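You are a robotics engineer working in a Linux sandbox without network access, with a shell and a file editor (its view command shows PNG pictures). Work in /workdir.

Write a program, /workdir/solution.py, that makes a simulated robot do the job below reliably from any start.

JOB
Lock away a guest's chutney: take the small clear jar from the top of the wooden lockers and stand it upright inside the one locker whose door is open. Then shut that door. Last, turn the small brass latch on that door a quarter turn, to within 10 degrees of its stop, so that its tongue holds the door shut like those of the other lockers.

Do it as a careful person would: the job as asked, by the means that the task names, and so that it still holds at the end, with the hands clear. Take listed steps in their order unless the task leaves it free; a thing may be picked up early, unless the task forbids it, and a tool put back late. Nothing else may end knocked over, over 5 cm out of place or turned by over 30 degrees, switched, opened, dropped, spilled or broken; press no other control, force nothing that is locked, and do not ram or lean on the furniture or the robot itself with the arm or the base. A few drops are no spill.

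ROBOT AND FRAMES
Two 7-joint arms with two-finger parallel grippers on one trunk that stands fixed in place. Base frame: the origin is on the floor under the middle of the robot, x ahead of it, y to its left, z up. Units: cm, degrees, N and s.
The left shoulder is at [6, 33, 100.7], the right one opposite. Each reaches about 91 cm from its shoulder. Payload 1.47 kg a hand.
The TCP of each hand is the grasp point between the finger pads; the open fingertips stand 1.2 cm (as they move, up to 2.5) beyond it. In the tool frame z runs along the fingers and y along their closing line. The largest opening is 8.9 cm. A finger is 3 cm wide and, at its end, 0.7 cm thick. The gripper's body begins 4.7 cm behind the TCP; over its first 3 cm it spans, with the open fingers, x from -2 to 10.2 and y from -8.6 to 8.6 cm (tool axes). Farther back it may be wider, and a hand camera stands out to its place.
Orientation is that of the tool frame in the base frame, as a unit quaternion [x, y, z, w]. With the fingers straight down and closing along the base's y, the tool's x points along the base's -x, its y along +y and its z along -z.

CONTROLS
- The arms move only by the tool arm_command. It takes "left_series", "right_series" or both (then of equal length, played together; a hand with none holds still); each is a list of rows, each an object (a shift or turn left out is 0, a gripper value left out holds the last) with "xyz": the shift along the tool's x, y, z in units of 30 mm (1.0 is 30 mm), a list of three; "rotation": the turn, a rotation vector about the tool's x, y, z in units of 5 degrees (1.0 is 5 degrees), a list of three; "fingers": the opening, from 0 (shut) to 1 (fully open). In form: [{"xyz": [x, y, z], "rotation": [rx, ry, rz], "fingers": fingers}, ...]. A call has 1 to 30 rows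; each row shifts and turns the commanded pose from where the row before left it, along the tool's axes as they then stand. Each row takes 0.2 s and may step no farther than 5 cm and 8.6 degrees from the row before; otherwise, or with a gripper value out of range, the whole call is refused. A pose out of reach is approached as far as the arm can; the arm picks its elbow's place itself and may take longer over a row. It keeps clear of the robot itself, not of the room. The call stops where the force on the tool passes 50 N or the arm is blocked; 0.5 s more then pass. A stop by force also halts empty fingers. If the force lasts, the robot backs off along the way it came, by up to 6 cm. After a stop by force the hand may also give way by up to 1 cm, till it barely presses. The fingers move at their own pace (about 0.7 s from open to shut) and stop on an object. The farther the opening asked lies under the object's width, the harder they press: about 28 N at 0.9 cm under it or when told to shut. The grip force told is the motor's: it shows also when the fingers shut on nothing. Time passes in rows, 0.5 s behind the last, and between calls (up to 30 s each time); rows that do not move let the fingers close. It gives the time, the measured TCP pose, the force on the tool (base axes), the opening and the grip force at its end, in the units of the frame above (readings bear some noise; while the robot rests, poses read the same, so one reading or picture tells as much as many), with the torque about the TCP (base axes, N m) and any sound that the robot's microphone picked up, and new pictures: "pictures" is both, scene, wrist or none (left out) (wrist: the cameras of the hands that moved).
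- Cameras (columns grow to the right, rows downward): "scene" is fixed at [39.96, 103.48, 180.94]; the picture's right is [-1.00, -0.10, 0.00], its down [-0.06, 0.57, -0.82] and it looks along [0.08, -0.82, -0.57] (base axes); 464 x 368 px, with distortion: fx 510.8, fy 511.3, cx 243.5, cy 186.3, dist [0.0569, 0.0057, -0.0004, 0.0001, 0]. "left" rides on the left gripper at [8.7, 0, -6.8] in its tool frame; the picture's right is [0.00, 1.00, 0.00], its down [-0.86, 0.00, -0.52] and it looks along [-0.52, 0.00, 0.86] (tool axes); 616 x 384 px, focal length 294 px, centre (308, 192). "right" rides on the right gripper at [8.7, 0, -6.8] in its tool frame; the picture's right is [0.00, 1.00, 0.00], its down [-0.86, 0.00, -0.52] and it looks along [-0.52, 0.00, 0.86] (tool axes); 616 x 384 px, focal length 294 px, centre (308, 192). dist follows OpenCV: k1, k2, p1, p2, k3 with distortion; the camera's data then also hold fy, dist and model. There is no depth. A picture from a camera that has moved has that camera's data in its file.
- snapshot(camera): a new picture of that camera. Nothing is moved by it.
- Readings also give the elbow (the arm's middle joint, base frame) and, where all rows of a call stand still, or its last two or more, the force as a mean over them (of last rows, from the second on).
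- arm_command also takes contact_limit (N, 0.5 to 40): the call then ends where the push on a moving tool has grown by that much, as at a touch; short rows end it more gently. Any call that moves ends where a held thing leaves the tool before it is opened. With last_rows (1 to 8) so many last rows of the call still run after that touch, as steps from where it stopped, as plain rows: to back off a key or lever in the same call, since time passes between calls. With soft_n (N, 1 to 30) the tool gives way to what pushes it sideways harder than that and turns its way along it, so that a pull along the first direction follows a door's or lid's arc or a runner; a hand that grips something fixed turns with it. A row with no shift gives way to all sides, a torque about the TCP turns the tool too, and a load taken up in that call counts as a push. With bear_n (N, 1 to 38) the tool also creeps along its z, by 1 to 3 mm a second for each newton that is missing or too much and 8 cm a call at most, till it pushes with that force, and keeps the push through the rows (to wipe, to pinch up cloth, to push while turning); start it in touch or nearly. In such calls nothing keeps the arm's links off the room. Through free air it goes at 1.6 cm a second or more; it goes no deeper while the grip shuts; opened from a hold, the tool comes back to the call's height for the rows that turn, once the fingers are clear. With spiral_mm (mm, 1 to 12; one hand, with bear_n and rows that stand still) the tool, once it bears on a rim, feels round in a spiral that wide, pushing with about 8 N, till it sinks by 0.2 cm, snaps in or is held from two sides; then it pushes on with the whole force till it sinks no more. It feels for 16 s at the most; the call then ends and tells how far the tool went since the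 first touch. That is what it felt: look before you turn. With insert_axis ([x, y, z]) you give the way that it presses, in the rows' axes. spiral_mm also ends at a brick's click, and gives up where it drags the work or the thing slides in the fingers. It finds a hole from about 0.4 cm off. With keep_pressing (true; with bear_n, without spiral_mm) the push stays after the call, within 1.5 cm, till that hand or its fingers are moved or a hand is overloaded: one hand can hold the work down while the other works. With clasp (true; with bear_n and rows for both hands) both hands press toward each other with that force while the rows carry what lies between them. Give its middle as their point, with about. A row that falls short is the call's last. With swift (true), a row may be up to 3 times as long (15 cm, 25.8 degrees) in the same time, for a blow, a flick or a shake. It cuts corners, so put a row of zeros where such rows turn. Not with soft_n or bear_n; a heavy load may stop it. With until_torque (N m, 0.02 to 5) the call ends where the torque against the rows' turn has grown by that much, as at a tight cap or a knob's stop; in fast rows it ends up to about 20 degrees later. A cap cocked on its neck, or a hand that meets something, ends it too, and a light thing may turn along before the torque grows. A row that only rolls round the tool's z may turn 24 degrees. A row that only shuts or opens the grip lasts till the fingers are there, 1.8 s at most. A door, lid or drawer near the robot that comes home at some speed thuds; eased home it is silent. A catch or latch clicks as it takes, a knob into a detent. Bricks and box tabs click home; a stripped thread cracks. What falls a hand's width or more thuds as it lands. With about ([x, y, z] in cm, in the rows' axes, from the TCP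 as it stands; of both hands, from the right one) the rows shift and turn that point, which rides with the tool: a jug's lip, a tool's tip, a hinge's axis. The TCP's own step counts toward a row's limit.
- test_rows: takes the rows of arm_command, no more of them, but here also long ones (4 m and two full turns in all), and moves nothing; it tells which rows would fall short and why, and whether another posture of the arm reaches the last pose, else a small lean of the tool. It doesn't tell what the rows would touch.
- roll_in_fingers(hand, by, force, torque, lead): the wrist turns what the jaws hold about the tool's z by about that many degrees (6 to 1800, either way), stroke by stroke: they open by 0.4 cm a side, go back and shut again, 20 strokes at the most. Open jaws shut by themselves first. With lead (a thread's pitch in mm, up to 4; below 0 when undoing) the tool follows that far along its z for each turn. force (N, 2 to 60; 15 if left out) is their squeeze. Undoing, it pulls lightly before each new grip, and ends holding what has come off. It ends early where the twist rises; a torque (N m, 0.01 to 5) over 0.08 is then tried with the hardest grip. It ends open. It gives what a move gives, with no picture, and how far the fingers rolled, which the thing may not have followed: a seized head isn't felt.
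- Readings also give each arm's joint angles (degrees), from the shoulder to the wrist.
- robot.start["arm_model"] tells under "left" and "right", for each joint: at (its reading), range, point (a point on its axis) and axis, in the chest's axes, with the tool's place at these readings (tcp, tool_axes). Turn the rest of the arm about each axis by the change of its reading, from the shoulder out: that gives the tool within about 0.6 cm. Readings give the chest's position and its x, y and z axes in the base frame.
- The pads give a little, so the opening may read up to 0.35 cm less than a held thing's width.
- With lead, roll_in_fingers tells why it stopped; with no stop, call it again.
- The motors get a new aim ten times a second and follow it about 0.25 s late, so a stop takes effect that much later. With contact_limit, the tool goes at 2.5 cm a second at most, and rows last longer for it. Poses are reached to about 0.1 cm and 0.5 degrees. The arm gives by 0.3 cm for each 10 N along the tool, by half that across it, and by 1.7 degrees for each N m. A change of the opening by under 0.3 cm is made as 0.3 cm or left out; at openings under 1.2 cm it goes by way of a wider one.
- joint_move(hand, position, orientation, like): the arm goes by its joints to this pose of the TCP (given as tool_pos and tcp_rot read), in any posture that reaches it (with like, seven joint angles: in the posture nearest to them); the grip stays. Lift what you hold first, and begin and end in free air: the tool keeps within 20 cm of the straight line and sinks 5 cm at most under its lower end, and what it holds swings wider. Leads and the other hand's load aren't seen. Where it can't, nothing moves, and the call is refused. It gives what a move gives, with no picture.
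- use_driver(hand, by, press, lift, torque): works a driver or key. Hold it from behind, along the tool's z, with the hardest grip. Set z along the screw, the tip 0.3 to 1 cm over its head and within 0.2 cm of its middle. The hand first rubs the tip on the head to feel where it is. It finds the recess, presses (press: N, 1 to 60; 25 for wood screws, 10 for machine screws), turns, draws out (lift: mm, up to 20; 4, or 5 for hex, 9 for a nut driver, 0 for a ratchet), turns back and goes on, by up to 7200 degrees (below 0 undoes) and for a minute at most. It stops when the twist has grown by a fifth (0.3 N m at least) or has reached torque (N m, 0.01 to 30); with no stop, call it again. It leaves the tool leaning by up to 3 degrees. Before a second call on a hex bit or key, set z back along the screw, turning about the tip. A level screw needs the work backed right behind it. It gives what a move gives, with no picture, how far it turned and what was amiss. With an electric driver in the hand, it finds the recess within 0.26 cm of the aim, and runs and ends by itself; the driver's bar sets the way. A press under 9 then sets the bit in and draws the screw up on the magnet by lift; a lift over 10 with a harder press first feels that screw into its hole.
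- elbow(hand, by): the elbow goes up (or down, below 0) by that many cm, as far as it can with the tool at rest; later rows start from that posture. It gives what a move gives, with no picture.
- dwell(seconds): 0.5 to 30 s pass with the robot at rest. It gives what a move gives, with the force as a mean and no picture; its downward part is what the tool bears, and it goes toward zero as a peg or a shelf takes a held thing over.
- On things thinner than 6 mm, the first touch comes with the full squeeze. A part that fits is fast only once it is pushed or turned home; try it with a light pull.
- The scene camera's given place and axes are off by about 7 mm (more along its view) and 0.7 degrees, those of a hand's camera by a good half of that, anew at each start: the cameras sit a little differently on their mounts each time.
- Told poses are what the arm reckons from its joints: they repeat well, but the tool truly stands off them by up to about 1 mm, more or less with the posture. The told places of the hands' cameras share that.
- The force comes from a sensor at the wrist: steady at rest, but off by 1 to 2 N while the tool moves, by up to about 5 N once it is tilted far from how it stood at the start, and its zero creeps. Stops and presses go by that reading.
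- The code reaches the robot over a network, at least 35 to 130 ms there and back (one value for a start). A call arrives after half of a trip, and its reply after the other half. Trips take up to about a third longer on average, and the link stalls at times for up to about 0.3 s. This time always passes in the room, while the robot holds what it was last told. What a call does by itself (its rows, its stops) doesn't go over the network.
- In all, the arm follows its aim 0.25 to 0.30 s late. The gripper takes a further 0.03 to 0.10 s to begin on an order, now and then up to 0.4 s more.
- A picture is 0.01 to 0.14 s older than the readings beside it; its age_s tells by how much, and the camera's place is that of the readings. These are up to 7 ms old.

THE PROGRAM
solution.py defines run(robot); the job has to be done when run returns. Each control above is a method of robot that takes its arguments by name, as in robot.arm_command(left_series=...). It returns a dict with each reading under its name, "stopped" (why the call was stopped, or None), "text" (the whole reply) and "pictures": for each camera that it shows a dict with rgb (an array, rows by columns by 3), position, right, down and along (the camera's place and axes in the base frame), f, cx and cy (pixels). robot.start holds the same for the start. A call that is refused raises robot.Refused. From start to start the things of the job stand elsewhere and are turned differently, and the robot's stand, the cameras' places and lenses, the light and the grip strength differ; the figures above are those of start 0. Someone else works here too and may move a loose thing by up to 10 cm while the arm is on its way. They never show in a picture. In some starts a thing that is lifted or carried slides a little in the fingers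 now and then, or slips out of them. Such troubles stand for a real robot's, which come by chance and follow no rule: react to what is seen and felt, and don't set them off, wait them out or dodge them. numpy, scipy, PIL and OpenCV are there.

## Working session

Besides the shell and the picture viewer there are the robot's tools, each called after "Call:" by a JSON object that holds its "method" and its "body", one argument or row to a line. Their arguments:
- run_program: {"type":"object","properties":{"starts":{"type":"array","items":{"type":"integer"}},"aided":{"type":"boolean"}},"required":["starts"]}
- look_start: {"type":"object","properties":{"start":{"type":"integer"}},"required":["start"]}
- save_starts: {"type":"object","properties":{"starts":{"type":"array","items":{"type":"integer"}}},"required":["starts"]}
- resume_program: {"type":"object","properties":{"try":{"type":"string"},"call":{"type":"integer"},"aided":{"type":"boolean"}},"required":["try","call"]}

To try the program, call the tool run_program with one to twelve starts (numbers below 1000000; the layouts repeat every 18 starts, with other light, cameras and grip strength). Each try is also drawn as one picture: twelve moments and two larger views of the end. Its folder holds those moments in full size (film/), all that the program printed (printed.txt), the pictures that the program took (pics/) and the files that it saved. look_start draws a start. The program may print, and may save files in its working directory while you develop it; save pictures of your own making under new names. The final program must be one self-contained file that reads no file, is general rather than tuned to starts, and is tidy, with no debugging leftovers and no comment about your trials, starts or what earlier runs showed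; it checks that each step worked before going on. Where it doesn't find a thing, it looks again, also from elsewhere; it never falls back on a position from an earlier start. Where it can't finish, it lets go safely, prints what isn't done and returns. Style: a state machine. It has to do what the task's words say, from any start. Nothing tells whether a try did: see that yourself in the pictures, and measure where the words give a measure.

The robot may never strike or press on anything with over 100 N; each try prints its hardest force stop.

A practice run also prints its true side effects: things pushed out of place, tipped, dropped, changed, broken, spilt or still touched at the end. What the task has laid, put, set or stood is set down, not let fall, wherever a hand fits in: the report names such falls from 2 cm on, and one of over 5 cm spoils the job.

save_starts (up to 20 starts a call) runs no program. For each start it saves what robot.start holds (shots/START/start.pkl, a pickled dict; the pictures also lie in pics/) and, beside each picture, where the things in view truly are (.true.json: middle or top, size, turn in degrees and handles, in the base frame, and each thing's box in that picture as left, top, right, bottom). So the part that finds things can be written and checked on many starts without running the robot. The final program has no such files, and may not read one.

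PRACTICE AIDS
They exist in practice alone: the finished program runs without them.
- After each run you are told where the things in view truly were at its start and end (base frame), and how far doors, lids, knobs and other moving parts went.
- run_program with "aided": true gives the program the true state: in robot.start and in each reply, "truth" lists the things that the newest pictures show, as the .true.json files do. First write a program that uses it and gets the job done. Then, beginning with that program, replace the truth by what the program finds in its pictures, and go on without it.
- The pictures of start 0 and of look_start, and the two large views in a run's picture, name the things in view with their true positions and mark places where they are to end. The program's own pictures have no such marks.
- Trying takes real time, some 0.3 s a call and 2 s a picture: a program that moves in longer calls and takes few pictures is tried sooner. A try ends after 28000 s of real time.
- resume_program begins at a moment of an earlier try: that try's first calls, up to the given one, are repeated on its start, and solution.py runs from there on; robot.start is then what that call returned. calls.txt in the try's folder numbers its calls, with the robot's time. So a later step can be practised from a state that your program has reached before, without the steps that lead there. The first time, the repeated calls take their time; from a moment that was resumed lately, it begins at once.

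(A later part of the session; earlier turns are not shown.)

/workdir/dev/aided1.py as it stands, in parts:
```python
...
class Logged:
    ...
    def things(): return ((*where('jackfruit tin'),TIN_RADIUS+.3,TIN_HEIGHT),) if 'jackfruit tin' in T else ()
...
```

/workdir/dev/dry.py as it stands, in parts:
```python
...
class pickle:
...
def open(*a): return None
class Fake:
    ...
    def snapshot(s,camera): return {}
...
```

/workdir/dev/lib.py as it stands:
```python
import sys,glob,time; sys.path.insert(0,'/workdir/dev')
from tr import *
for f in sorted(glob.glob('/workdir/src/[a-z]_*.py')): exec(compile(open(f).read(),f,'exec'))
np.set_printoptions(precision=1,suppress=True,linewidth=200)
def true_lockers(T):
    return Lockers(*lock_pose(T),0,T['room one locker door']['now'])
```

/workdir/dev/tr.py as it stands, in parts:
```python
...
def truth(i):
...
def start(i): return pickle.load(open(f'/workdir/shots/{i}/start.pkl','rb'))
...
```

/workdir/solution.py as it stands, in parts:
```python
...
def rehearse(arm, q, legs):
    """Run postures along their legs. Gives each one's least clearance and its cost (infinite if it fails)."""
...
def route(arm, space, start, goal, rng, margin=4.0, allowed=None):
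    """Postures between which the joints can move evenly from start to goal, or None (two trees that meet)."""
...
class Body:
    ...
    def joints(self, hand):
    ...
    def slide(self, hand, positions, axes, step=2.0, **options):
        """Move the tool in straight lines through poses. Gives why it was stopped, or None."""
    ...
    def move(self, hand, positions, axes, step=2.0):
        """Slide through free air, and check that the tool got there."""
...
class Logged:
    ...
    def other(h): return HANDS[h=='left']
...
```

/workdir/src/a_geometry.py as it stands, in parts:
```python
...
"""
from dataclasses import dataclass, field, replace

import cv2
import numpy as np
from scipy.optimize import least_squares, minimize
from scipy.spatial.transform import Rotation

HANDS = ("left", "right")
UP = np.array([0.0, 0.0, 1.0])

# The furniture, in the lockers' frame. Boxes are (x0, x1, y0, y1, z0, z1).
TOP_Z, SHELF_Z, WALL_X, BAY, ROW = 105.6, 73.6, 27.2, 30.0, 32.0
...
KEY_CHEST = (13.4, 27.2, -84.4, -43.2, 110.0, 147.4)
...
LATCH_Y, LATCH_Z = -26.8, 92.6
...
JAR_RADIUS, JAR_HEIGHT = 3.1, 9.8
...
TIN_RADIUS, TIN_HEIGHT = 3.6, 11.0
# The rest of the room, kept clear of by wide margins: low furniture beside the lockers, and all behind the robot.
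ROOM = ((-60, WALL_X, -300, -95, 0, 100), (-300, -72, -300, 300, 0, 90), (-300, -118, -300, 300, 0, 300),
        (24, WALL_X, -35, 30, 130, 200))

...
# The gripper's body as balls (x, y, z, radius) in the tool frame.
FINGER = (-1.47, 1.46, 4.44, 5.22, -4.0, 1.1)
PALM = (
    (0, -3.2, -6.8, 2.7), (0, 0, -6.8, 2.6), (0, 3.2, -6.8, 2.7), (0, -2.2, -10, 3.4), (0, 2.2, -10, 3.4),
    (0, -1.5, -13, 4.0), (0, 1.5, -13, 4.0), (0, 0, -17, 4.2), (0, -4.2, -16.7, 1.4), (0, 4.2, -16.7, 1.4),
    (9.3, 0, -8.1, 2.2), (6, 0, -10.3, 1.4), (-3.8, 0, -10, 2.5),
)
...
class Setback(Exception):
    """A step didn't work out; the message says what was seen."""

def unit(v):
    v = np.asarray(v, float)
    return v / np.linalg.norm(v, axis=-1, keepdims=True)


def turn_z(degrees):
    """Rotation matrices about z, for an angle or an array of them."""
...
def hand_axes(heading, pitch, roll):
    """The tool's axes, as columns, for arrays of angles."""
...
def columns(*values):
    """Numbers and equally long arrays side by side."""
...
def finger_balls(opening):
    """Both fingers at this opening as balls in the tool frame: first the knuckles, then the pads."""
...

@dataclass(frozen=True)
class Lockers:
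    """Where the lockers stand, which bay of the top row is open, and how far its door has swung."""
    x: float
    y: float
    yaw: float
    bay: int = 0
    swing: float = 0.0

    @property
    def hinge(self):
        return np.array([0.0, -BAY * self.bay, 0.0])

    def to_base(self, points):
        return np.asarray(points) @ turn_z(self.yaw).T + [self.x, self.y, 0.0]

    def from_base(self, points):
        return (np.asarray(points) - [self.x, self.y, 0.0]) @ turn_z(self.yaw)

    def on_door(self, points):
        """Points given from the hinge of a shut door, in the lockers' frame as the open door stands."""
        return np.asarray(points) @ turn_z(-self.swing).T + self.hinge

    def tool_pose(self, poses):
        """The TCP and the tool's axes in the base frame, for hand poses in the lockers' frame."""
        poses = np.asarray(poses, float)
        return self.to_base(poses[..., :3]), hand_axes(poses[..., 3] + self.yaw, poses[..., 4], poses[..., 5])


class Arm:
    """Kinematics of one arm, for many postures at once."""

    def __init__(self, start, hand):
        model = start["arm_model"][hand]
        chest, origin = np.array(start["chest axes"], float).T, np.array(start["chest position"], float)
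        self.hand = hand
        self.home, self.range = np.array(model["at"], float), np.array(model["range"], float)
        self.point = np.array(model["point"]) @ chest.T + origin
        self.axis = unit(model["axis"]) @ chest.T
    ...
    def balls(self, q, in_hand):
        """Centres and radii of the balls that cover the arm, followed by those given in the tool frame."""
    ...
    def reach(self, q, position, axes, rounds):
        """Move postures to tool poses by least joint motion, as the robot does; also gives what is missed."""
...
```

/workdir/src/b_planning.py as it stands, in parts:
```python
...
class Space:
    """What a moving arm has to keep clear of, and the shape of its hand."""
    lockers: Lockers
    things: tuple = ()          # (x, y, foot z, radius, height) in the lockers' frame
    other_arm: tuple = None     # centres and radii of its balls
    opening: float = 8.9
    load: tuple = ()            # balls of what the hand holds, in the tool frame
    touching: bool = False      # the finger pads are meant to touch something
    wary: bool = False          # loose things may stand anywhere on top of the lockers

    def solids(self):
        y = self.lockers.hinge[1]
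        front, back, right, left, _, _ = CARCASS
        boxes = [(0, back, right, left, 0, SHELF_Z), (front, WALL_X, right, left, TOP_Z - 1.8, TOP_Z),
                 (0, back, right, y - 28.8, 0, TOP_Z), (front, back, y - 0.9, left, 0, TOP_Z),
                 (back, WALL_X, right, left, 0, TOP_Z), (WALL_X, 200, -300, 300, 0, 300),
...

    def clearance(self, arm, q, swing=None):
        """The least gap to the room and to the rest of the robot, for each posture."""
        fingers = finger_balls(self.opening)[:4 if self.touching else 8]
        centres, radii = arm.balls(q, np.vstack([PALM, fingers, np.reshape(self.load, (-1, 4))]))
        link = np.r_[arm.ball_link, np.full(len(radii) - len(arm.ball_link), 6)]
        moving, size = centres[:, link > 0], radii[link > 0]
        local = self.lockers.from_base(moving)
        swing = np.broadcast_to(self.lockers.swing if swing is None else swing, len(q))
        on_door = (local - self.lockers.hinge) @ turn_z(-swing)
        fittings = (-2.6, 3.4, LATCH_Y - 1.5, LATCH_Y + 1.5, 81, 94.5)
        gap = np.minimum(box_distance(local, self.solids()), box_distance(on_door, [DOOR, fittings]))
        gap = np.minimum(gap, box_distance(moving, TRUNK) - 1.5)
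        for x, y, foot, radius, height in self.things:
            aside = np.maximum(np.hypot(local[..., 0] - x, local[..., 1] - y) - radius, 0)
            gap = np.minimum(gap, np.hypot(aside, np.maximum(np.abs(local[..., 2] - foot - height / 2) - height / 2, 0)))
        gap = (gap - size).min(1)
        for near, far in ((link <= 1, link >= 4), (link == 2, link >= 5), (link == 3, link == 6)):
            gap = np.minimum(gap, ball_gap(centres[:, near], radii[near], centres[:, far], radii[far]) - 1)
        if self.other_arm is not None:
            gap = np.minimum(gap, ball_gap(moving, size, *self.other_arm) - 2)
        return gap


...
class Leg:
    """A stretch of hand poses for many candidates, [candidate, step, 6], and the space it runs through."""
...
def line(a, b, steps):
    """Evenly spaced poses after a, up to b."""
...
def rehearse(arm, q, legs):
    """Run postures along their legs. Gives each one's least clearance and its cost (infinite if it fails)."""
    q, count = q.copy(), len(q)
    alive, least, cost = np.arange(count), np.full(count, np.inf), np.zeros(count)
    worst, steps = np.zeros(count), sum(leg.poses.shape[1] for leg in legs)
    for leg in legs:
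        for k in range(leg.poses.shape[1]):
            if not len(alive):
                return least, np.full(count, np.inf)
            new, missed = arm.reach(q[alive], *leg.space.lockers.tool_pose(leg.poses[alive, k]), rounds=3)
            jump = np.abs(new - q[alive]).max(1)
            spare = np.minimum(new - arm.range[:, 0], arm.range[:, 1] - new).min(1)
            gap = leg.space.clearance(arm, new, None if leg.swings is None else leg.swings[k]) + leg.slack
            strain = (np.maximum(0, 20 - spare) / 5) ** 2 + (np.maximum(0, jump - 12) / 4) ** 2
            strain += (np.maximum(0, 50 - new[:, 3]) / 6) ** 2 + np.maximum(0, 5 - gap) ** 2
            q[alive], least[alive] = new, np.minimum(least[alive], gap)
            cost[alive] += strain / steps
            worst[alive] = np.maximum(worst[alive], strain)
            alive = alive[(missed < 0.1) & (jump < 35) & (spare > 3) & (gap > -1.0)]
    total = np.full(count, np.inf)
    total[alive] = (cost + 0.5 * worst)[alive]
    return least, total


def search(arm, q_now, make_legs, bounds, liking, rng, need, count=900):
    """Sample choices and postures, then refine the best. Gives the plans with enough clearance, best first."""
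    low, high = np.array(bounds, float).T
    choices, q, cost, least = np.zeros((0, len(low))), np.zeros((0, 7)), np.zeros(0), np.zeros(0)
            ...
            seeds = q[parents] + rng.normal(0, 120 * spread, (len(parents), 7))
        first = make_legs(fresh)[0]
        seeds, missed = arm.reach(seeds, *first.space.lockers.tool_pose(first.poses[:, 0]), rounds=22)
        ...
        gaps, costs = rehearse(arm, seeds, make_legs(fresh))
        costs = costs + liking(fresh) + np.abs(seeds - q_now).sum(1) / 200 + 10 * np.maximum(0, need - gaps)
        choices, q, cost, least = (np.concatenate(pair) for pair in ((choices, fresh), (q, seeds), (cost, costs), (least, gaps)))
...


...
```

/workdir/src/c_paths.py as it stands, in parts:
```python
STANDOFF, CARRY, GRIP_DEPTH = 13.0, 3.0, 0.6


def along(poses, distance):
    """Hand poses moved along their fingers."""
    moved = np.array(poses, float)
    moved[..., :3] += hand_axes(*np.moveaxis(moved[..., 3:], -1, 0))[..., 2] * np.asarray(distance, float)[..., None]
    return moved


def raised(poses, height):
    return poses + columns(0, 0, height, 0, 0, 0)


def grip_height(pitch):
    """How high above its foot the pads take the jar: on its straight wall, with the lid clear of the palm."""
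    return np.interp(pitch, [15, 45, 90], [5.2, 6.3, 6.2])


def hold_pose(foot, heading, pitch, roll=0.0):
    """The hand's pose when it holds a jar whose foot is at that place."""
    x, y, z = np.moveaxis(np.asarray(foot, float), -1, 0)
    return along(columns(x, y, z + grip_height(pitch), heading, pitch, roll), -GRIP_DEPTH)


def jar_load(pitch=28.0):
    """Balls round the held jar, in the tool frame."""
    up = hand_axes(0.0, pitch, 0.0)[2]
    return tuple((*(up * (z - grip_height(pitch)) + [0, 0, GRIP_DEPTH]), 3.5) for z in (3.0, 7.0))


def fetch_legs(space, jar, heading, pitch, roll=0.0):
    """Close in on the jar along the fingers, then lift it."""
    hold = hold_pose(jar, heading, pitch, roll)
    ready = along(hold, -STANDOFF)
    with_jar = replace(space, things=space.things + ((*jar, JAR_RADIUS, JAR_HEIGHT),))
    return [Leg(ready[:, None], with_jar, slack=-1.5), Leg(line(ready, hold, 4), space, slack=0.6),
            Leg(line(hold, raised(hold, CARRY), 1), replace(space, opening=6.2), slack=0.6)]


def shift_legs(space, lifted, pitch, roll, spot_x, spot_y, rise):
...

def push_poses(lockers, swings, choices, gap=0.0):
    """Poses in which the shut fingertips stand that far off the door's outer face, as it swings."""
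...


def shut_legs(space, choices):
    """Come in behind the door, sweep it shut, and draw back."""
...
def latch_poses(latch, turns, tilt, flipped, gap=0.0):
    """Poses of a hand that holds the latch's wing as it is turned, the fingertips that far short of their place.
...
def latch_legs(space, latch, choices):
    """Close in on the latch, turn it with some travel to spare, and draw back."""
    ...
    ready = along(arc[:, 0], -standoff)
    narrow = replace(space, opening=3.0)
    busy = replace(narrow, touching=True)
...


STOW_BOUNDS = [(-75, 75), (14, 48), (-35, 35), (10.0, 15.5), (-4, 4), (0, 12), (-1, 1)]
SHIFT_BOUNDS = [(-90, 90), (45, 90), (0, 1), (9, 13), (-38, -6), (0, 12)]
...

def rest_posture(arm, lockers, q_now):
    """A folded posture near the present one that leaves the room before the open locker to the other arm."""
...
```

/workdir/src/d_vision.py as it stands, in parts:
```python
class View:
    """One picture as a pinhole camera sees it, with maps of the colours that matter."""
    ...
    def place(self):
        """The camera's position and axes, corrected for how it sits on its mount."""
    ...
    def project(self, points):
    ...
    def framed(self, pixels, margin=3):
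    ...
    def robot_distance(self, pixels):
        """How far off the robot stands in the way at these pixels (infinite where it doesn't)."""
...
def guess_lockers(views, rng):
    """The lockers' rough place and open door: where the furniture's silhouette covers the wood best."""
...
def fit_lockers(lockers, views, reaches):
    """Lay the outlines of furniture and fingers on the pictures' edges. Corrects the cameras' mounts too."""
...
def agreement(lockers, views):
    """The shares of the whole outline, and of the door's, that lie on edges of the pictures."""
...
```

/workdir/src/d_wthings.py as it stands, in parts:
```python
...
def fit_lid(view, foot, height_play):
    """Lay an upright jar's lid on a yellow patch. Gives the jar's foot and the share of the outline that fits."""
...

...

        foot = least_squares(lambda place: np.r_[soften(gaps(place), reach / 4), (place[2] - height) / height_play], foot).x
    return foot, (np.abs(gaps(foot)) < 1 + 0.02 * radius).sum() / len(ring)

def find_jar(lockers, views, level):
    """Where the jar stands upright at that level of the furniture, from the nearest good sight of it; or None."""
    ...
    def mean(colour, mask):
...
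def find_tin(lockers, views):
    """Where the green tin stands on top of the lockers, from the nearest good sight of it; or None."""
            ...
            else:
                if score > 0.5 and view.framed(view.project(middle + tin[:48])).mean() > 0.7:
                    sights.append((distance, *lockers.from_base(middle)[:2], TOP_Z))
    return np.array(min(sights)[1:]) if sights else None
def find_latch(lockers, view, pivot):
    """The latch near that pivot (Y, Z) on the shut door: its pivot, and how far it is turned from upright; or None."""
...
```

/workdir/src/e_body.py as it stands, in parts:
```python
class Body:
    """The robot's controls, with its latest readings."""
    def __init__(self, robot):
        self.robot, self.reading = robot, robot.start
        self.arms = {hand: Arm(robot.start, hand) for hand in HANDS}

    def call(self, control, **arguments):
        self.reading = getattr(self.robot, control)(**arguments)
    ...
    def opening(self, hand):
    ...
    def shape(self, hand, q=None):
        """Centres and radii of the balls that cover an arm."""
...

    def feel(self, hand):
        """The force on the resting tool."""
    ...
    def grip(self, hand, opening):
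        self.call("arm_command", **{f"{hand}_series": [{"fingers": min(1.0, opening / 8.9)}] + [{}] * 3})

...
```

```bash
cd /workdir; python3 - <<'E'
p='src/a_geometry.py'; s=open(p).read()
s=s.replace('(24, WALL_X, -35, 30, 130, 200))','(24.5, WALL_X, -36, -1, 140, 200))').replace("kept clear of by wide margins: low furniture beside the lockers, and all behind the robot.","drawn large: the low furniture beside the lockers, all behind the robot, and the notice.")
open(p,'w').write(s)
p='src/c_paths.py'; s=open(p).read()
tail=s[s.index('def push_poses'):s.index('STOW_BOUNDS =')]
rest=s[s.index('def rest_posture'):]
head='''STANDOFF, CARRY, GRIP_DEPTH = 13.0, 3.0, 0.6


@dataclass(frozen=True)
class Grip:
    """A way to take the jar: the pads' height above its foot at low and steep pitch, its width there, the opening."""
    heights: tuple
    width: float
    opening: float

    def height(self, pitch):
        return np.interp(pitch, [15, 45], self.heights)

    def pose(self, foot, heading, pitch, roll=0.0):
        """The hand's pose when it holds a jar whose foot is at that place."""
        x, y, z = np.moveaxis(np.asarray(foot, float), -1, 0)
        return along(columns(x, y, z + self.height(pitch), heading, pitch, roll), -GRIP_DEPTH)


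BY_WALL, BY_WALL_NARROWLY, BY_LID = Grip((5.2, 6.2), 6.2, 8.9), Grip((5.2, 6.2), 6.2, 7.7), Grip((9.0, 9.3), 5.4, 7.2)


def along(poses, distance):
    """Hand poses moved along their fingers."""
    moved = np.array(poses, float)
    moved[..., :3] += hand_axes(*np.moveaxis(moved[..., 3:], -1, 0))[..., 2] * np.asarray(distance, float)[..., None]
    return moved


def raised(poses, height):
    return poses + columns(0, 0, height, 0, 0, 0)


def carrying(space, grip, pitch):
    """The space for a hand that holds the jar."""
    return replace(space, opening=grip.width, jar=grip.height(pitch))


def look_legs(space, target, choices):
    """A pose from which the hand's camera looks at the target."""
    heading, dip, distance = choices.T
    camera = along(columns(*target, heading, dip, 0), -distance)[:, :3]
    pitch = dip - CAMERA_DIP
    return [Leg(columns(*(camera - hand_axes(heading, pitch, 0 * pitch) @ CAMERA).T, heading, pitch, 0)[:, None],
                replace(space, wary=True), slack=-2.0)]


def fetch_legs(space, grip, jar, heading, pitch, roll=0.0):
    """Stop above and before the jar, close in along the fingers, and lift it."""
    hold = grip.pose(jar, heading, pitch, roll)
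    ready = along(hold, -STANDOFF)
    lookout = raised(ready, np.maximum(0, TOP_Z + 17.5 - ready[:, 2]))
    space = replace(space, opening=grip.opening)
    return [Leg(lookout[:, None], replace(space, wary=True), slack=-1.0),
            Leg(np.concatenate([line(lookout, along(hold, -9), 2), line(along(hold, -9), hold, 3)], 1), space, slack=0.6),
            Leg(raised(hold, CARRY)[:, None], replace(space, opening=grip.width), slack=0.6)]


def release_legs(space, grip, down):
    """Touch down, and draw the open hand off the jar."""
    return [Leg(down[:, None], replace(space, opening=grip.width), slack=0.8),
            Leg(line(down, raised(along(down, -8), 1), 2), replace(space, opening=grip.opening), slack=0.8)]


def shift_legs(space, grip, jar, choices):
    """Fetch the jar and set it down on another spot on top of the lockers."""
    heading, pitch, flipped, spot_x, spot_y, rise = choices.T
    roll = 180 * np.round(flipped)
    legs = fetch_legs(space, grip, jar, heading, pitch, roll)
    lifted = legs[-1].poses[:, -1]
    down = grip.pose(columns(spot_x, spot_y, TOP_Z), heading, pitch, roll)
    away, over = raised(lifted, rise) - [1.5, 0, 0, 0, 0, 0], raised(down, CARRY + rise)
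    held = carrying(space, grip, pitch)
    return [*legs, Leg(line(lifted, away, 3), held, slack=1.4), Leg(line(away, over, 6), held, slack=0.6),
            Leg(line(over, raised(down, CARRY), 3), held, slack=0.6), *release_legs(space, grip, down)]


def stow_legs(space, grip, jar, choices):
    """Fetch the jar, draw it out over the front, lower it, set it down in the locker, and bring the hand out."""
    heading, pitch, heading_in, depth, side, rise, drift = choices.T
    legs = fetch_legs(space, grip, jar, heading, pitch)
    lifted = legs[-1].poses[:, -1]
    middle = space.lockers.hinge[1] - 14.8 + side
    front = columns(-6.5, middle - 0.5 * np.tan(np.radians(heading_in)) * (depth + 6.5), SHELF_Z + CARRY + 2)
    down, before = grip.pose(columns(depth, middle, SHELF_Z), heading_in, pitch), grip.pose(front, heading_in, pitch)
    facing = np.radians(heading)
    free = lifted + columns(-3 * np.cos(facing), -3 * np.sin(facing), rise, 0, 0, 0)
    run = np.maximum(free[:, 0] - before[:, 0], 0)
    out = free + columns(-run, run * drift, 0, (heading_in - heading) / 2, 0, 0)
    above = raised(before, TOP_Z - SHELF_Z - CARRY - 4)
    held = carrying(space, grip, pitch)
    legs += [Leg(line(lifted, free, 3), held, slack=1.4), Leg(line(free, out, 6), held),
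             Leg(np.concatenate([line(out, above, 6), line(above, before, 6)], 1), held),
             Leg(line(before, raised(down, CARRY), 5), held), *release_legs(space, grip, down)]
    return [*legs, Leg(line(legs[-1].poses[:, -1], raised(before, 2), 3), legs[-1].space)]


'''
tasks='''@dataclass(frozen=True)
class Task:
    """A family of paths: legs(space, choices), the range of each choice, and a cost for choices less liked."""
    legs: object
    bounds: tuple
    liking: object


def look_task(target, heading):
    return Task(lambda space, c: look_legs(space, target, c), ((-70, 70), (25, 80), (30, 55)),
                lambda c: ((c[:, 0] - heading) / 12) ** 2 + ((c[:, 1] - 50) / 15) ** 2 + ((c[:, 2] - 45) / 8) ** 2)


def stow_task(grip, jar):
    return Task(lambda space, c: stow_legs(space, grip, jar, c), ((-75, 75), (14, 48), (-35, 35), (10, 15.5), (-4, 4), (0, 12), (-1, 1)),
                lambda c: ((c[:, 1] - 24) / 12) ** 2 + ((c[:, 3] - 14) / 5) ** 2 + (c[:, 4] / 6) ** 2 + c[:, 5] / 6)


def shift_task(grip, jar, things):
    """Spots with room for the open hand on both sides are liked best."""
    def liking(c):
        room = np.min([np.abs(c[:, 4] - y) for y in (KEY_CHEST[3] - 4, *(thing[1] for thing in things))], 0)
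        return np.maximum(0, 17 - room) ** 2 / 3 + c[:, 5] / 6 + 2 * np.round(c[:, 2])

    return Task(lambda space, c: shift_legs(space, grip, jar, c), ((-90, 90), (20, 90), (0, 1), (9, 13), (-38, -6), (0, 12)), liking)


def shut_task():
    return Task(shut_legs, ((16, 26), (-60, 60), (-45, 45), (10, 80), (10, 65), (-180, 180)),
                lambda c: ((c[:, 0] - 23) / 6) ** 2 + (c[:, 2] / 45) ** 2 + ((c[:, 4] - 30) / 40) ** 2)


def latch_task(pivot):
    return Task(lambda space, c: latch_legs(space, pivot, c), ((-30, 30), (0, 1), (3.5, 7)),
                lambda c: np.abs(c[:, 0]) / 2 + np.round(c[:, 1]) + (7 - c[:, 2]) / 2)


'''
open(p,'w').write(head+tail+tasks+rest)
p='src/a_geometry.py'; s=open(p).read()
s=s.replace('FINGER = (','CAMERA, CAMERA_DIP = (8.7, 0.0, -6.8), 31.0\nFINGER = (')
open(p,'w').write(s)
p='src/b_planning.py'; s=open(p).read()
s=s.replace("    load: tuple = ()            # balls of what the hand holds, in the tool frame\n","    jar: object = None          # for each candidate, how far below the pads the foot of a held jar hangs\n")
s=s.replace('''    def clearance(self, arm, q, swing=None):''','''    def clearance(self, arm, q, swing=None, candidates=0):''')
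s=s.replace('''        centres, radii = arm.balls(q, np.vstack([PALM, fingers, np.reshape(self.load, (-1, 4))]))
''','''        load = [] if self.jar is None else [(0, 0, GRIP_DEPTH, JAR_RADIUS + 0.3)] * 3
        centres, radii = arm.balls(q, np.array([*PALM, *fingers, *load]))
        if load:
            centres[:, -3:, 2] += [2.6, 4.9, 7.2] - self.jar[candidates, None]
''')
s=s.replace("None if leg.swings is None else leg.swings[k])","None if leg.swings is None else leg.swings[k], alive)")
s=s.replace("def search(arm, q_now, make_legs, bounds, liking, rng, need, count=900):","def search(arm, q_now, space, task, rng, need, count=900):")
s=s.replace("np.array(bounds, float).T","np.array(task.bounds, float).T").replace("make_legs(fresh)","task.legs(space, fresh)").replace("+ liking(fresh)","+ task.liking(fresh)")
open(p,'w').write(s)
E
cat > dev/plantest.py <<'E'
exec(open('/workdir/dev/lib.py').read())
rng=np.random.default_rng(0)
TINS={0:(15,-19),1:(11.2,-9),2:(14.6,-3),3:(14.8,-22.3),4:(14.6,-21.1),5:(23,-9.5),6:(10.7,-9),7:(22.1,-9.3),8:(22,-9.3),9:(7.3,-9),10:(14.6,-6.4),11:(22.6,-9.5),12:(14.6,-22.6),13:(14.6,-14.1),14:(23.9,-9.3),15:(14.6,-22),16:(11.3,-9),17:(14.6,-2.6)}
def setup(i):
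    s=start(i);T=truth(i);L=true_lockers(T);arms={h:Arm(s,h) for h in HANDS}
    jar=L.from_base(T['chutney jar']['centre']);jar[2]=TOP_Z
    rest={h:rest_posture(arms[h],L,arms[h].home) for h in HANDS}
    def space(h,th):
        o=HANDS[h=='left']; c,r=arms[o].balls(rest[o][None],np.vstack([PALM,finger_balls(8.9)])); return Space(L,th,(c[0],r))
    return L,arms,jar,space
if __name__=='__main__':
  for i in map(int,sys.argv[1:]):
    L,arms,jar,space=setup(i); th=((*TINS[i%18],TOP_Z,TIN_RADIUS+.3,TIN_HEIGHT),)
    print('==',i,jar,th[0][:2])
    for name,task in [(f'{n} {g}',t) for g,G in (('wall',BY_WALL),('narrow',BY_WALL_NARROWLY),('lid',BY_LID)) for n,t in (('stow',stow_task(G,jar)),('shift',shift_task(G,jar,th)))]:
        t=time.time(); P=sorted([p for h in HANDS for p in search(arms[h],arms[h].home,space(h,th),task,rng,1.2)[:1]],key=lambda p:p.cost)
        print('  ',name,'%.1fs'%(time.time()-t),*['%s cost %.1f clr %.1f %s'%(p.arm.hand,p.cost,p.clearance,p.choices) for p in P])
        if P and name=='stow wall' and P[0].cost<20: break
E
export OMP_NUM_THREADS=1; python3 dev/plantest.py 17 0 1 2 3 4 5 6 7 > /tmp/o1 & python3 dev/plantest.py 12 8 9 10 11 13 14 15 16 > /tmp/o2; wait; cat /tmp/o1 /tmp/o2
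```

```text
== 17 [ 24.   -7.2 105.6] (14.6, -2.6)
   stow wall 2.5s
   shift wall 1.6s
   stow narrow 2.8s
   shift narrow 1.9s
   stow lid 3.8s
   shift lid 2.2s left cost 13.5 clr 1.3 [  5.2  43.7   0.1  12.3 -22.9   4. ]
== 0 [ 14.2 -31.5 105.6] (15, -19)
   stow wall 4.9s right cost 6.5 clr 2.2 [ 5.4 23.5 11.8 12.8  1.   2.1  0.2] left cost 8.0 clr 2.2 [-3.6 27.2 -1.2 11.5 -1.2  4.5 -0.2]
== 1 [ 22.6 -24.7 105.6] (11.2, -9)
   stow wall 4.5s right cost 7.6 clr 2.2 [-3.7 24.5  2.5 12.6 -1.7  2.9 -0. ] left cost 7.6 clr 2.2 [-1.7 27.5 10.5 12.6  1.   4.9 -0.3]
== 2 [  9.5 -24.8 105.6] (14.6, -3)
   stow wall 6.9s right cost 7.0 clr 2.2 [44.9 24.1  9.4 12.7  0.   4.9 -0.2] left cost 7.6 clr 2.2 [-25.4  30.1  23.2  11.9   3.6   2.7   0.1]
== 3 [ 13.7 -35.5 105.6] (14.8, -22.3)
   stow wall 5.8s right cost 6.8 clr 2.2 [-11.5  21.4   6.6  14.5   1.6   3.2   0.6] left cost 7.7 clr 2.2 [-12.3  20.4  13.4  10.7   1.5   1.   -0.1]
== 4 [  8.9 -30.6 105.6] (14.6, -21.1)
   stow wall 6.3s right cost 6.8 clr 2.2 [-9.7 26.5 11.7 12.3  0.6  1.1  0.6] left cost 7.5 clr 2.2 [-16.   22.6   8.3  14.3  -0.4   1.4  -0.1]
== 5 [ 11.7 -21.1 105.6] (23, -9.5)
   stow wall 6.5s right cost 6.5 clr 2.2 [17.  25.8 13.1 11.5  0.4  1.9 -0.4] left cost 7.5 clr 2.2 [-25.1  32.4   6.6  10.7  -0.7   1.9  -0.8]
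== 6 [ 23.8 -22.1 105.6] (10.7, -9)
   stow wall 4.8s right cost 8.6 clr 2.1 [ 6.6 24.7  3.9 14.4 -0.8  3.5 -0.3] left cost 9.3 clr 2.1 [ 6.  24.4 11.3 11.4  0.6  7.3 -0.4]
== 7 [ 17.3 -33.2 105.6] (22.1, -9.3)
   stow wall 3.4s right cost 6.4 clr 2.2 [-15.4  25.6  10.4  11.8  -0.1   2.3   0.8]
== 12 [ 21.4 -33.2 105.6] (14.6, -22.6)
   stow wall 3.3s
   shift wall 2.2s right cost 11.0 clr 2.5 [-18.3  64.5   0.9  11.9  -6.   10.7]
   stow narrow 3.4s
   shift narrow 2.5s right cost 13.1 clr 1.4 [-22.   56.6   0.    9.3  -6.   10.9]
   stow lid 3.6s right cost 12.8 clr 1.3 [-10.8  35.5 -10.6  10.6  -4.    2.4  -0.3]
   shift lid 2.6s right cost 8.8 clr 2.6 [-15.2  47.9   0.5  13.   -6.   11.4]
== 8 [  8.5 -14.6 105.6] (22, -9.3)
   stow wall 4.2s left cost 9.7 clr 2.2 [28.2 31.3 26.3 13.4  2.7  0.8  0.1]
== 9 [ 12.9 -31.7 105.6] (7.3, -9)
   stow wall 4.1s left cost 7.0 clr 2.2 [-42.8  29.1  11.2  12.5   0.7   3.1   0.4]
== 10 [ 20.  -22.8 105.6] (14.6, -6.4)
   stow wall 4.9s left cost 7.2 clr 2.2 [ 3.4 25.1  8.8 11.7 -0.8  1.9 -0.4] right cost 7.4 clr 2.2 [ 9.6 24.1 15.6 11.7  0.7  2.8  0.8]
== 11 [  7.3 -35.3 105.6] (22.6, -9.5)
   stow wall 6.4s right cost 6.2 clr 2.2 [-20.6  22.1   2.4  13.6  -1.1   1.4  -0.8] left cost 7.2 clr 2.2 [-39.   25.8  -1.1  10.4  -0.4   1.4  -0.7]
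== 13 [ 14.4 -26.7 105.6] (14.6, -14.1)
   stow wall 5.0s right cost 7.1 clr 2.2 [12.2 26.1 10.2 10.8  1.6  1.4  0.4] left cost 7.5 clr 2.2 [11.4 24.6  7.3 14.  -0.5  0.4  0.4]
== 14 [  6.2 -34.6 105.6] (23.9, -9.3)
   stow wall 6.1s right cost 6.5 clr 2.2 [-44.   21.6   9.8  12.    0.7   2.2  -1. ] left cost 6.9 clr 2.2 [-23.2  25.6  10.3  12.6   1.2   2.3   0.7]
== 15 [ 17.4 -36.5 105.6] (14.6, -22)
   stow wall 3.3s left cost 14.6 clr 1.7 [-40.5  44.2  11.1  14.1   2.9   3.2   0.5]
== 16 [ 16.8 -18.2 105.6] (11.3, -9)
   stow wall 4.3s right cost 7.2 clr 2.2 [56.4 22.4  9.8 10.   0.5  2.  -0.5] left cost 11.8 clr 1.4 [31.7 22.6  5.4 13.5 -2.4  3.9 -0.8]
```

```bash
cd /workdir; python3 - <<'E'
p='src/e_body.py'; s=open(p).read()
s=s.replace('''        self.arms = {hand: Arm(robot.start, hand) for hand in HANDS}
''','''        self.arms = {hand: Arm(robot.start, hand) for hand in HANDS}
        self.mounts = {camera: np.zeros(6) for camera in CAMERAS}
''')
s=s.replace('''    def feel(self, hand):''','''    def view(self, camera, picture=None):
        """A new picture from a camera, or the one given, with the robot as it now stands."""
        picture = picture or self.robot.snapshot(camera=camera)["pictures"][camera]
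        balls = [np.concatenate(part) for part in zip(*(self.shape(hand) for hand in HANDS))]
        wide_open = camera in HANDS and self.opening(camera) > WIDEST - 0.1
        return View(camera, picture, self.mounts, balls, self.pose(camera) if wide_open else None)

    def feel(self, hand):''')
s=s.replace('min(1.0, opening / 8.9)','min(1.0, opening / WIDEST)')
open(p,'w').write(s)
p='src/a_geometry.py'; s=open(p).read()
s=s.replace('HANDS = ("left", "right")\n','HANDS = ("left", "right")\nCAMERAS = ("scene", *HANDS)\nWIDEST = 8.9\n')
open(p,'w').write(s)
p='src/d_wthings.py'; s=open(p).read()
s=s.replace('''                if score > 0.5 and view.framed(view.project(middle + tin[:48])).mean() > 0.7:
''','''                pixels = view.project(middle + tin)
                if score > 0.5 and (view.framed(pixels) & (view.robot_distance(pixels) > distance)).mean() > 0.75:
''')
open(p,'w').write(s)
E
cat > src/f_job.py <<'E'
class State(Enum):
    SURVEY = "find the lockers and their open door"
    SEEK = "find the jar"
    FETCH = "take the jar"
    CARRY = "carry the jar"
    SET_DOWN = "set the jar down"
    SHUT = "shut the door"
    LATCH = "turn the latch"
    CLEAR = "take the hands away"
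    GIVE_UP = "give up"
    DONE = "done"


class Job:
    """The state machine. Each state does one step, checks it, and names the next; a setback leads to an earlier one."""

    AFTER_SETBACK = {State.SURVEY: State.SURVEY, State.SEEK: State.GIVE_UP, State.FETCH: State.SEEK, State.CARRY: State.SEEK,
                     State.SET_DOWN: State.SEEK, State.SHUT: State.SHUT, State.LATCH: State.SHUT, State.CLEAR: State.DONE}
    PATIENCE = 6

    def __init__(self, robot):
        self.body, self.rng = Body(robot), np.random.default_rng(0)
        self.views = [self.body.view(camera, robot.start["pictures"][camera]) for camera in CAMERAS]
        self.lockers = self.jar = self.tin = None
        self.hand, self.grip, self.legs = HANDS[0], BY_WALL, []
        self.trail = []     # the poses through which the jar in the hand has come
        self.to_do = ["the jar is not in the locker", "the door is not shut", "the latch is not turned"]

    def run(self):
        state, setbacks = State.SURVEY, Counter()
        while state is not State.DONE:
            try:
                state = getattr(self, state.name.lower())()
            except (Setback, self.body.robot.Refused) as setback:
                print(f"Setback in trying to {state.value}: {setback}.")
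                setbacks[state] += 1
                safe = self.let_go()
                state = self.AFTER_SETBACK[state] if safe and setbacks[state] < self.PATIENCE else State.GIVE_UP
        print("Not done: " + "; ".join(self.to_do) + "." if self.to_do else "Done: the jar is locked away.")

    # The states.

    def survey(self):
        if not self.views:
            self.views = self.glance_around()
        views, self.views = self.views, []
        self.body.mounts.update({camera: np.zeros(6) for camera in CAMERAS})
        lockers = fit_lockers(guess_lockers(views, self.rng), views, (24, 14, 8, 5, 3))
        whole, door = agreement(lockers, views)
        if whole < 0.4 or door < 0.35:
            raise Setback(f"only {whole:.0%} of their outline and {door:.0%} of the door's match the pictures")
        self.lockers, self.views = lockers, views
        print(f"Lockers at ({lockers.x:.1f}, {lockers.y:.1f}), turned {lockers.yaw:.1f}; door {lockers.bay + 1} is open by {lockers.swing:.0f}.")
        return State.SEEK

    def seek(self):
        views = self.views or [self.body.view(camera) for camera in ("scene", self.hand)]
        self.views, self.jar = [], None
        middle = self.lockers.hinge[1] - 14.8
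        looks = [((14, -20, 109), 0), ((10, middle, 80), 0), ((14, -30, 109), -35), ((14, -20, 109), 35), ((8, -62, 109), 0)]
        for count, (target, heading) in enumerate([*looks, (None, None)]):
            self.note_things(views)
            if self.jar is not None and (self.tin is not None or count):
                break
            if self.jar_is_stowed(views):
                self.to_do = self.to_do[-2:]
                return State.SHUT
            if target is None:
                raise Setback("it stands upright neither on the lockers nor in the open one")
            if self.take_up([look_task(target, heading)], WIDEST):
                views = [self.body.view(camera) for camera in ("scene", self.hand)]
        print(f"Jar at {self.jar[:2].round(1)} on the lockers.")
        return State.FETCH

    def fetch(self):
        ways = {stow_task(grip): grip for grip in (BY_WALL, BY_WALL_NARROWLY)}
        ways.update({shift_task(grip, self.things()): grip for grip in (BY_LID, BY_WALL, BY_WALL_NARROWLY)})
        raise NotImplementedError
E
echo
```

```text
(no output)
```

```bash
cd /workdir; python3 - <<'E'
p='src/f_job.py'; s=open(p).read()
s=s[:s.index('    def fetch(self):')]
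s=s.replace('''        self.hand, self.grip, self.legs = HANDS[0], BY_WALL, []
        self.trail = []     # the poses through which the jar in the hand has come
''','''        self.hand, self.space, self.choices = HANDS[0], None, None      # of the plan under way
        self.grip, self.legs = BY_WALL, []      # how the jar is held, and the legs still to go with it
        self.trail, self.sag = [], 0.0          # the poses that it has come through, and how far it has slid down
''')
s=s.replace("self.take_up([look_task(target, heading)], WIDEST)","self.take_up(look_task(target, heading), WIDEST)")
s+='''    def fetch(self):
        ways = [(stow_task, BY_WALL), (stow_task, BY_WALL_NARROWLY), (shift_task, BY_LID), (shift_task, BY_WALL_NARROWLY)]
        for need, (task, self.grip) in product((1.2, 0.5), ways):
            if self.take_up(task(self.grip, self.jar, self.things()), self.grip.opening, need):
                break
        else:
            raise Setback("no clear way to it was found")
        for step in range(APPROACH_STEPS + 1):
            was, self.jar = self.jar, None
            self.note_things([self.body.view(camera) for camera in ((self.hand,) if step else ("scene", self.hand))])
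            if self.jar is None or np.linalg.norm(self.jar - was) > (0.8 if step else 2.5):
                raise Setback("it isn't where it was")
            _, approach, lift, *self.legs = task(self.grip, self.jar, self.things()).legs(replace(self.space, things=self.things()), self.choices)
            if step < APPROACH_STEPS:
                self.check([replace(approach, poses=approach.poses[:, step:]), lift, *self.legs])
                self.go(approach.poses[0, step])
        self.body.grip(self.hand, 0)
        if abs(self.body.opening(self.hand) - self.grip.width) > 0.9:
            raise Setback(f"the fingers shut to {self.body.opening(self.hand):.1f} cm")
        self.trail, self.sag, self.jar = [approach.poses[0, -1]], 0.0, None
        self.legs.insert(0, lift)
        return State.CARRY

    def carry(self):
        while len(self.trail) == 1 or self.legs[0].space.jar is not None:
            poses = raised(self.legs.pop(0).poses[0], self.sag)
            for stretch in np.array_split(poses, 1 + len(poses) // 7):
                self.go(stretch)
                self.trail.extend(stretch)
                self.check_hold()
        return State.SET_DOWN

    def set_down(self):
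        touch, *leave = self.legs
        self.lower(touch.poses[0, 0])
        for leg in leave:
            self.go(raised(leg.poses[0], self.sag))
            self.views.append(self.body.view(self.hand))
        return State.SEEK

    def shut(self):
        if not self.take_up(shut_task(), 0.0):
            raise Setback("no clear way behind it was found")
        _, behind, arc, leave = shut_legs(self.space, self.choices)
        self.go(behind.poses[0])
        self.go(arc.poses[0, arc.swings > 4], step=1.0)
        home = push_poses(self.lockers, np.zeros(1), self.choices, gap=-1.0)[0]
        touched = self.touch(home, 6.0)
        short = home[0, 0] - 1.0 - self.where()[0]
        self.lockers = replace(self.lockers, swing=0.0)
        self.go(leave.poses[0])
        if not touched or short > 0.8:
            raise Setback(f"it stopped {short:.1f} cm short of its frame")
        self.to_do = self.to_do[-1:]
        return State.LATCH

    def latch(self):
        pivot = np.array([self.lockers.hinge[1] + LATCH_Y, LATCH_Z])
        if not any(self.take_up(latch_task(pivot), LATCH_OPENING, need) for need in (1.2, 0.5)):
            raise Setback("no clear way to it was found")
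        tilt, flipped, standoff = self.choices.T

        def pose(turned, back=0.0):
            return along(latch_poses(pivot, [turned], tilt, flipped)[0], -back)

        def look():
            sight = find_latch(self.lockers, self.body.view(self.hand), pivot)
            if sight is None:
                raise Setback("it isn't seen on the door")
            return sight

        pivot, turned = look()
        self.go(pose(turned, 3.0), step=1.0)
        pivot, turned = look()
        if self.touch(pose(turned), 6.0):
            raise Setback("the fingers met something on their way to its wing")
        at_rest = self.body.feel(self.hand)
        self.body.grip(self.hand, 0)
        if not 0.3 < self.body.opening(self.hand) < 1.1:
            raise Setback(f"the fingers shut to {self.body.opening(self.hand):.1f} cm")
        stopped = None
        while not stopped and turned < 100:
            pivot += ARM_GIVE * ((self.body.feel(self.hand) - at_rest) @ turn_z(self.lockers.yaw))[1:]
            stride = 14 if turned < 75 else 5
            turned += stride
            stopped = self.body.slide(self.hand, *self.lockers.tool_pose(pose(turned)), step=stride / 12, until_torque=0.2)
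        self.body.grip(self.hand, LATCH_OPENING)
        self.back_off()
        _, turned = look()
        if turned < 84:
            raise Setback(f"it is turned by {turned} degrees only")
        self.to_do = []
        return State.CLEAR

    def clear(self):
        self.park(self.hand)
        return State.DONE

    def give_up(self):
        return State.DONE

    # Looking.

    def glance_around(self):
        for hand, side in zip(HANDS, (1, -1)):
            position, axes = self.body.pose(hand)
            inward = unit((self.body.arms[hand].point[0] - position) * [1, 1, 0])
            self.body.slide(hand, position + 3 * inward + 3 * UP, turn_z(15 * side) @ axes, contact_limit=6.0)
        return [self.body.view(camera) for camera in CAMERAS]

    def note_things(self, views):
        jar, tin = find_jar(self.lockers, views, TOP_Z), find_tin(self.lockers, views)
        self.jar, self.tin = self.jar if jar is None else jar, self.tin if tin is None else tin

    def things(self):
        return () if self.tin is None else ((*self.tin, TIN_RADIUS + 0.3, TIN_HEIGHT),)

    def jar_is_stowed(self, views):
        jar = find_jar(self.lockers, [view for view in views if view.camera in HANDS], SHELF_Z)
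        if jar is not None:
            print(f"Jar upright at {jar[:2].round(1)} in the locker.")
        return jar is not None and jar[0] > 6.5 and abs(jar[1] - self.lockers.hinge[1] + 14.8) < 11

    def held_foot(self):
        """Where the foot of the jar in the hand is seen to be."""
        position, axes = self.body.pose(self.hand)
        gripped = position + GRIP_DEPTH * axes[:, 2] - UP * self.grip.height(self.choices[0, 1])
        foot, fit = fit_lid(self.body.view(self.hand), gripped - UP * self.sag, 3.0)
        print("   hold", self.lockers.from_base(position), (foot - gripped) @ turn_z(self.lockers.yaw), round(fit, 2), self.body.opening(self.hand))
        if self.body.opening(self.hand) < 4.0 or fit < 0.4:
            raise Setback("it is no longer in the hand")
        return foot, gripped

    def check_hold(self):
        foot, gripped = self.held_foot()
        self.sag = max(0.0, gripped[2] - foot[2])

    # Moving.

    def where(self):
        return self.lockers.from_base(self.body.pose(self.hand)[0])

    def go(self, poses, step=2.0):
        self.body.move(self.hand, *self.lockers.tool_pose(poses), step)

    def touch(self, poses, force):
        """Creep toward a pose. Gives whether the hand met something."""
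        return bool(self.body.slide(self.hand, *self.lockers.tool_pose(poses), step=0.25, contact_limit=force))

    def lower(self, pose):
        """Lower the held jar till it stands, and open the hand."""
        level = pose[2] - self.grip.height(pose[4]) - GRIP_DEPTH * np.sin(np.radians(pose[4]))
        for _ in range(3):
            touched = self.touch(raised(pose, self.sag - 1.2), 3.0)
            foot, gripped = self.held_foot()
            self.sag = max(0.0, gripped[2] - foot[2])
            if touched and foot[2] < level + 0.6:
                self.body.grip(self.hand, self.grip.opening)
                self.trail = []
                return
        raise Setback("it doesn't come to stand")

    def check(self, legs):
        gap, cost = rehearse(self.body.arms[self.hand], self.body.joints(self.hand)[None], legs)
        if np.isinf(cost[0]) or gap[0] < 0.2:
            raise Setback("the way on isn't clear")

    def surroundings(self, hand):
        """The space for free moves of one arm, with the other as it stands."""
        return Space(self.lockers, self.things(), self.body.shape(other(hand)), self.body.opening(hand), wary=True)

    def travel(self, hand, goal):
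        """Bring an arm to a posture. Gives whether a way was found."""
        way = route(self.body.arms[hand], self.surroundings(hand), self.body.joints(hand), goal, self.rng)
        if way is not None:
            self.body.travel(hand, way)
        return way is not None

    def park(self, hand):
        rest = rest_posture(self.body.arms[hand], self.lockers, self.body.joints(hand))
        if np.abs(rest - self.body.joints(hand)).max() > 8 and not self.travel(hand, rest):
            raise Setback(f"no way to park the {hand} arm was found")

    def take_up(self, task, opening, need=1.2):
        """Plan a task for either arm, park the other, and go to its first pose. Gives whether that could be done."""
        plans = []
        for hand, arm in self.body.arms.items():
            idle = other(hand)
            rest = rest_posture(self.body.arms[idle], self.lockers, self.body.joints(idle))
            space = Space(self.lockers, self.things(), self.body.shape(idle, rest))
            plans += [(plan, space) for plan in search(arm, self.body.joints(hand), space, task, self.rng, need)[:9:4]]
        for plan, space in sorted(plans, key=lambda pair: pair[0].cost):
            print("   plan", plan.arm.hand, plan.choices, plan.q, round(plan.cost, 1), round(plan.clearance, 1))
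            self.park(other(plan.arm.hand))
            self.hand, self.space, self.choices = plan.arm.hand, space, plan.choices[None]
            if opening < self.body.opening(self.hand) - 0.3:
                self.body.grip(self.hand, opening)
            if self.travel(self.hand, plan.q):
                if opening > self.body.opening(self.hand) + 0.3:
                    self.body.grip(self.hand, opening)
                self.check(task.legs(space, self.choices))
                return True
        return False

    def back_off(self):
        """Draw the hand straight back from where it is, in the clearest of a few ways."""
        position, axes = self.body.pose(self.hand)
        arm, space = self.body.arms[self.hand], replace(self.surroundings(self.hand), wary=False)
        out = -turn_z(self.lockers.yaw)[:, 0]
        shifts = np.array([length * way for length in (6, 4) for way in (-axes[:, 2], unit(out - axes[:, 2]), out)])
        q, missed = arm.reach(np.tile(self.body.joints(self.hand), (len(shifts), 1)), position + shifts, axes, rounds=5)
        worth = np.where(missed < 0.1, np.minimum(space.clearance(arm, q), 1.5), -np.inf)
        self.body.move(self.hand, position + shifts[np.argmax(worth)], axes, step=1.0)

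    def let_go(self):
        """After a setback: put back what the hand holds, open it and draw it back. Gives whether that worked."""
        if self.space is None:
            return True
        try:
            if self.trail and self.body.opening(self.hand) > 4.0:
                self.go(raised(np.array(self.trail[:0:-1] or self.trail), self.sag))
                self.lower(self.trail[0])
            elif self.body.opening(self.hand) > 0.3:
                self.body.grip(self.hand, self.body.opening(self.hand) + 2.0)
            self.trail = []
            self.back_off()
        except (Setback, self.body.robot.Refused) as setback:
            print(f"Setback in letting go: {setback}.")
            return False
        return True


def run(robot):
    Job(robot).run()
'''
open(p,'w').write(s)
p='src/a_geometry.py'; s=open(p).read()
s=s.replace('from dataclasses import dataclass, field, replace\n','from collections import Counter\nfrom dataclasses import dataclass, replace\nfrom enum import Enum\nfrom itertools import product\n').replace('least_squares, minimize','least_squares')
s=s.replace('WIDEST = 8.9\n','WIDEST = 8.9\nARM_GIVE = 0.01     # cm for each N across the tool, reckoned low\n')
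s=s.replace('def unit(v):','def other(hand):\n    return HANDS[hand == HANDS[0]]\n\n\ndef unit(v):')
open(p,'w').write(s)
p='src/c_paths.py'; s=open(p).read()
s=s.replace('STANDOFF, CARRY, GRIP_DEPTH = 13.0, 3.0, 0.6','STANDOFF, APPROACH_STEPS, CARRY, GRIP_DEPTH, LATCH_OPENING = 13.0, 5, 3.0, 0.6, 3.0')
s=s.replace('line(along(hold, -9), hold, 3)','line(along(hold, -9), hold, APPROACH_STEPS - 2)').replace('def stow_task(grip, jar):','def stow_task(grip, jar, _):').replace('replace(space, opening=3.0)','replace(space, opening=LATCH_OPENING)')
open(p,'w').write(s)
p='src/d_wthings.py'; s=open(p).read()
s=s.replace('.sum() / len(ring)','.sum() / max(view.framed(pixels).sum(), 0.5 * len(ring))')
open(p,'w').write(s)
E
sed -i 's/stow_task(G,jar)/stow_task(G,jar,th)/' dev/plantest.py
cat > dev/logged.py <<'E'


import pickle, time as _time
class Logged:
    def __init__(s,robot): s._r=robot; s.start=robot.start; s.Refused=robot.Refused; s.log=[('start',{},robot.start)]
    def __getattr__(s,name):
        def f(**k):
            try: r=getattr(s._r,name)(**k)
            except s.Refused as e: print('   REFUSED',name,str(e)[:100]); raise
            s.log.append((name,k,r))
            for key in r:
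                if 'sound' in key or 'heard' in key: print('   SOUND',key,r[key])
            if r.get('stopped'): print('   STOPPED',len(s.log)-1,name,r['stopped'][:110],r['time'])
            return r
        return f
def run(robot):
    np.set_printoptions(precision=2,suppress=True,linewidth=200)
    rb=Logged(robot); j=Job(rb)
    for st in State:
        n=st.name.lower()
        if hasattr(j,n):
            def w(f=getattr(j,n),n=n): print('==',n,'call',len(rb.log),'t',j.body.reading['time']); return f()
            setattr(j,n,w)
    try: j.run()
    finally: pickle.dump(rb.log,open('log.pkl','wb'))
E
cat > dev/build.sh <<'E'
#!/bin/bash
cd /workdir; python3 - "$@" <<'P'
import glob,sys
s='\n\n\n'.join(open(f).read().strip('\n') for f in sorted(glob.glob('src/[a-z]_*.py')))+'\n'
for extra in sys.argv[1:]: s+=open(extra).read()
open('solution.py','w').write(s); compile(s,'s','exec'); print(len(s.splitlines()),'lines')
P
E
chmod +x dev/build.sh; dev/build.sh dev/logged.py; python3 -m pyflakes solution.py 2>&1 | head
```

```text
1378 lines
python3.13: No module named pyflakes
```

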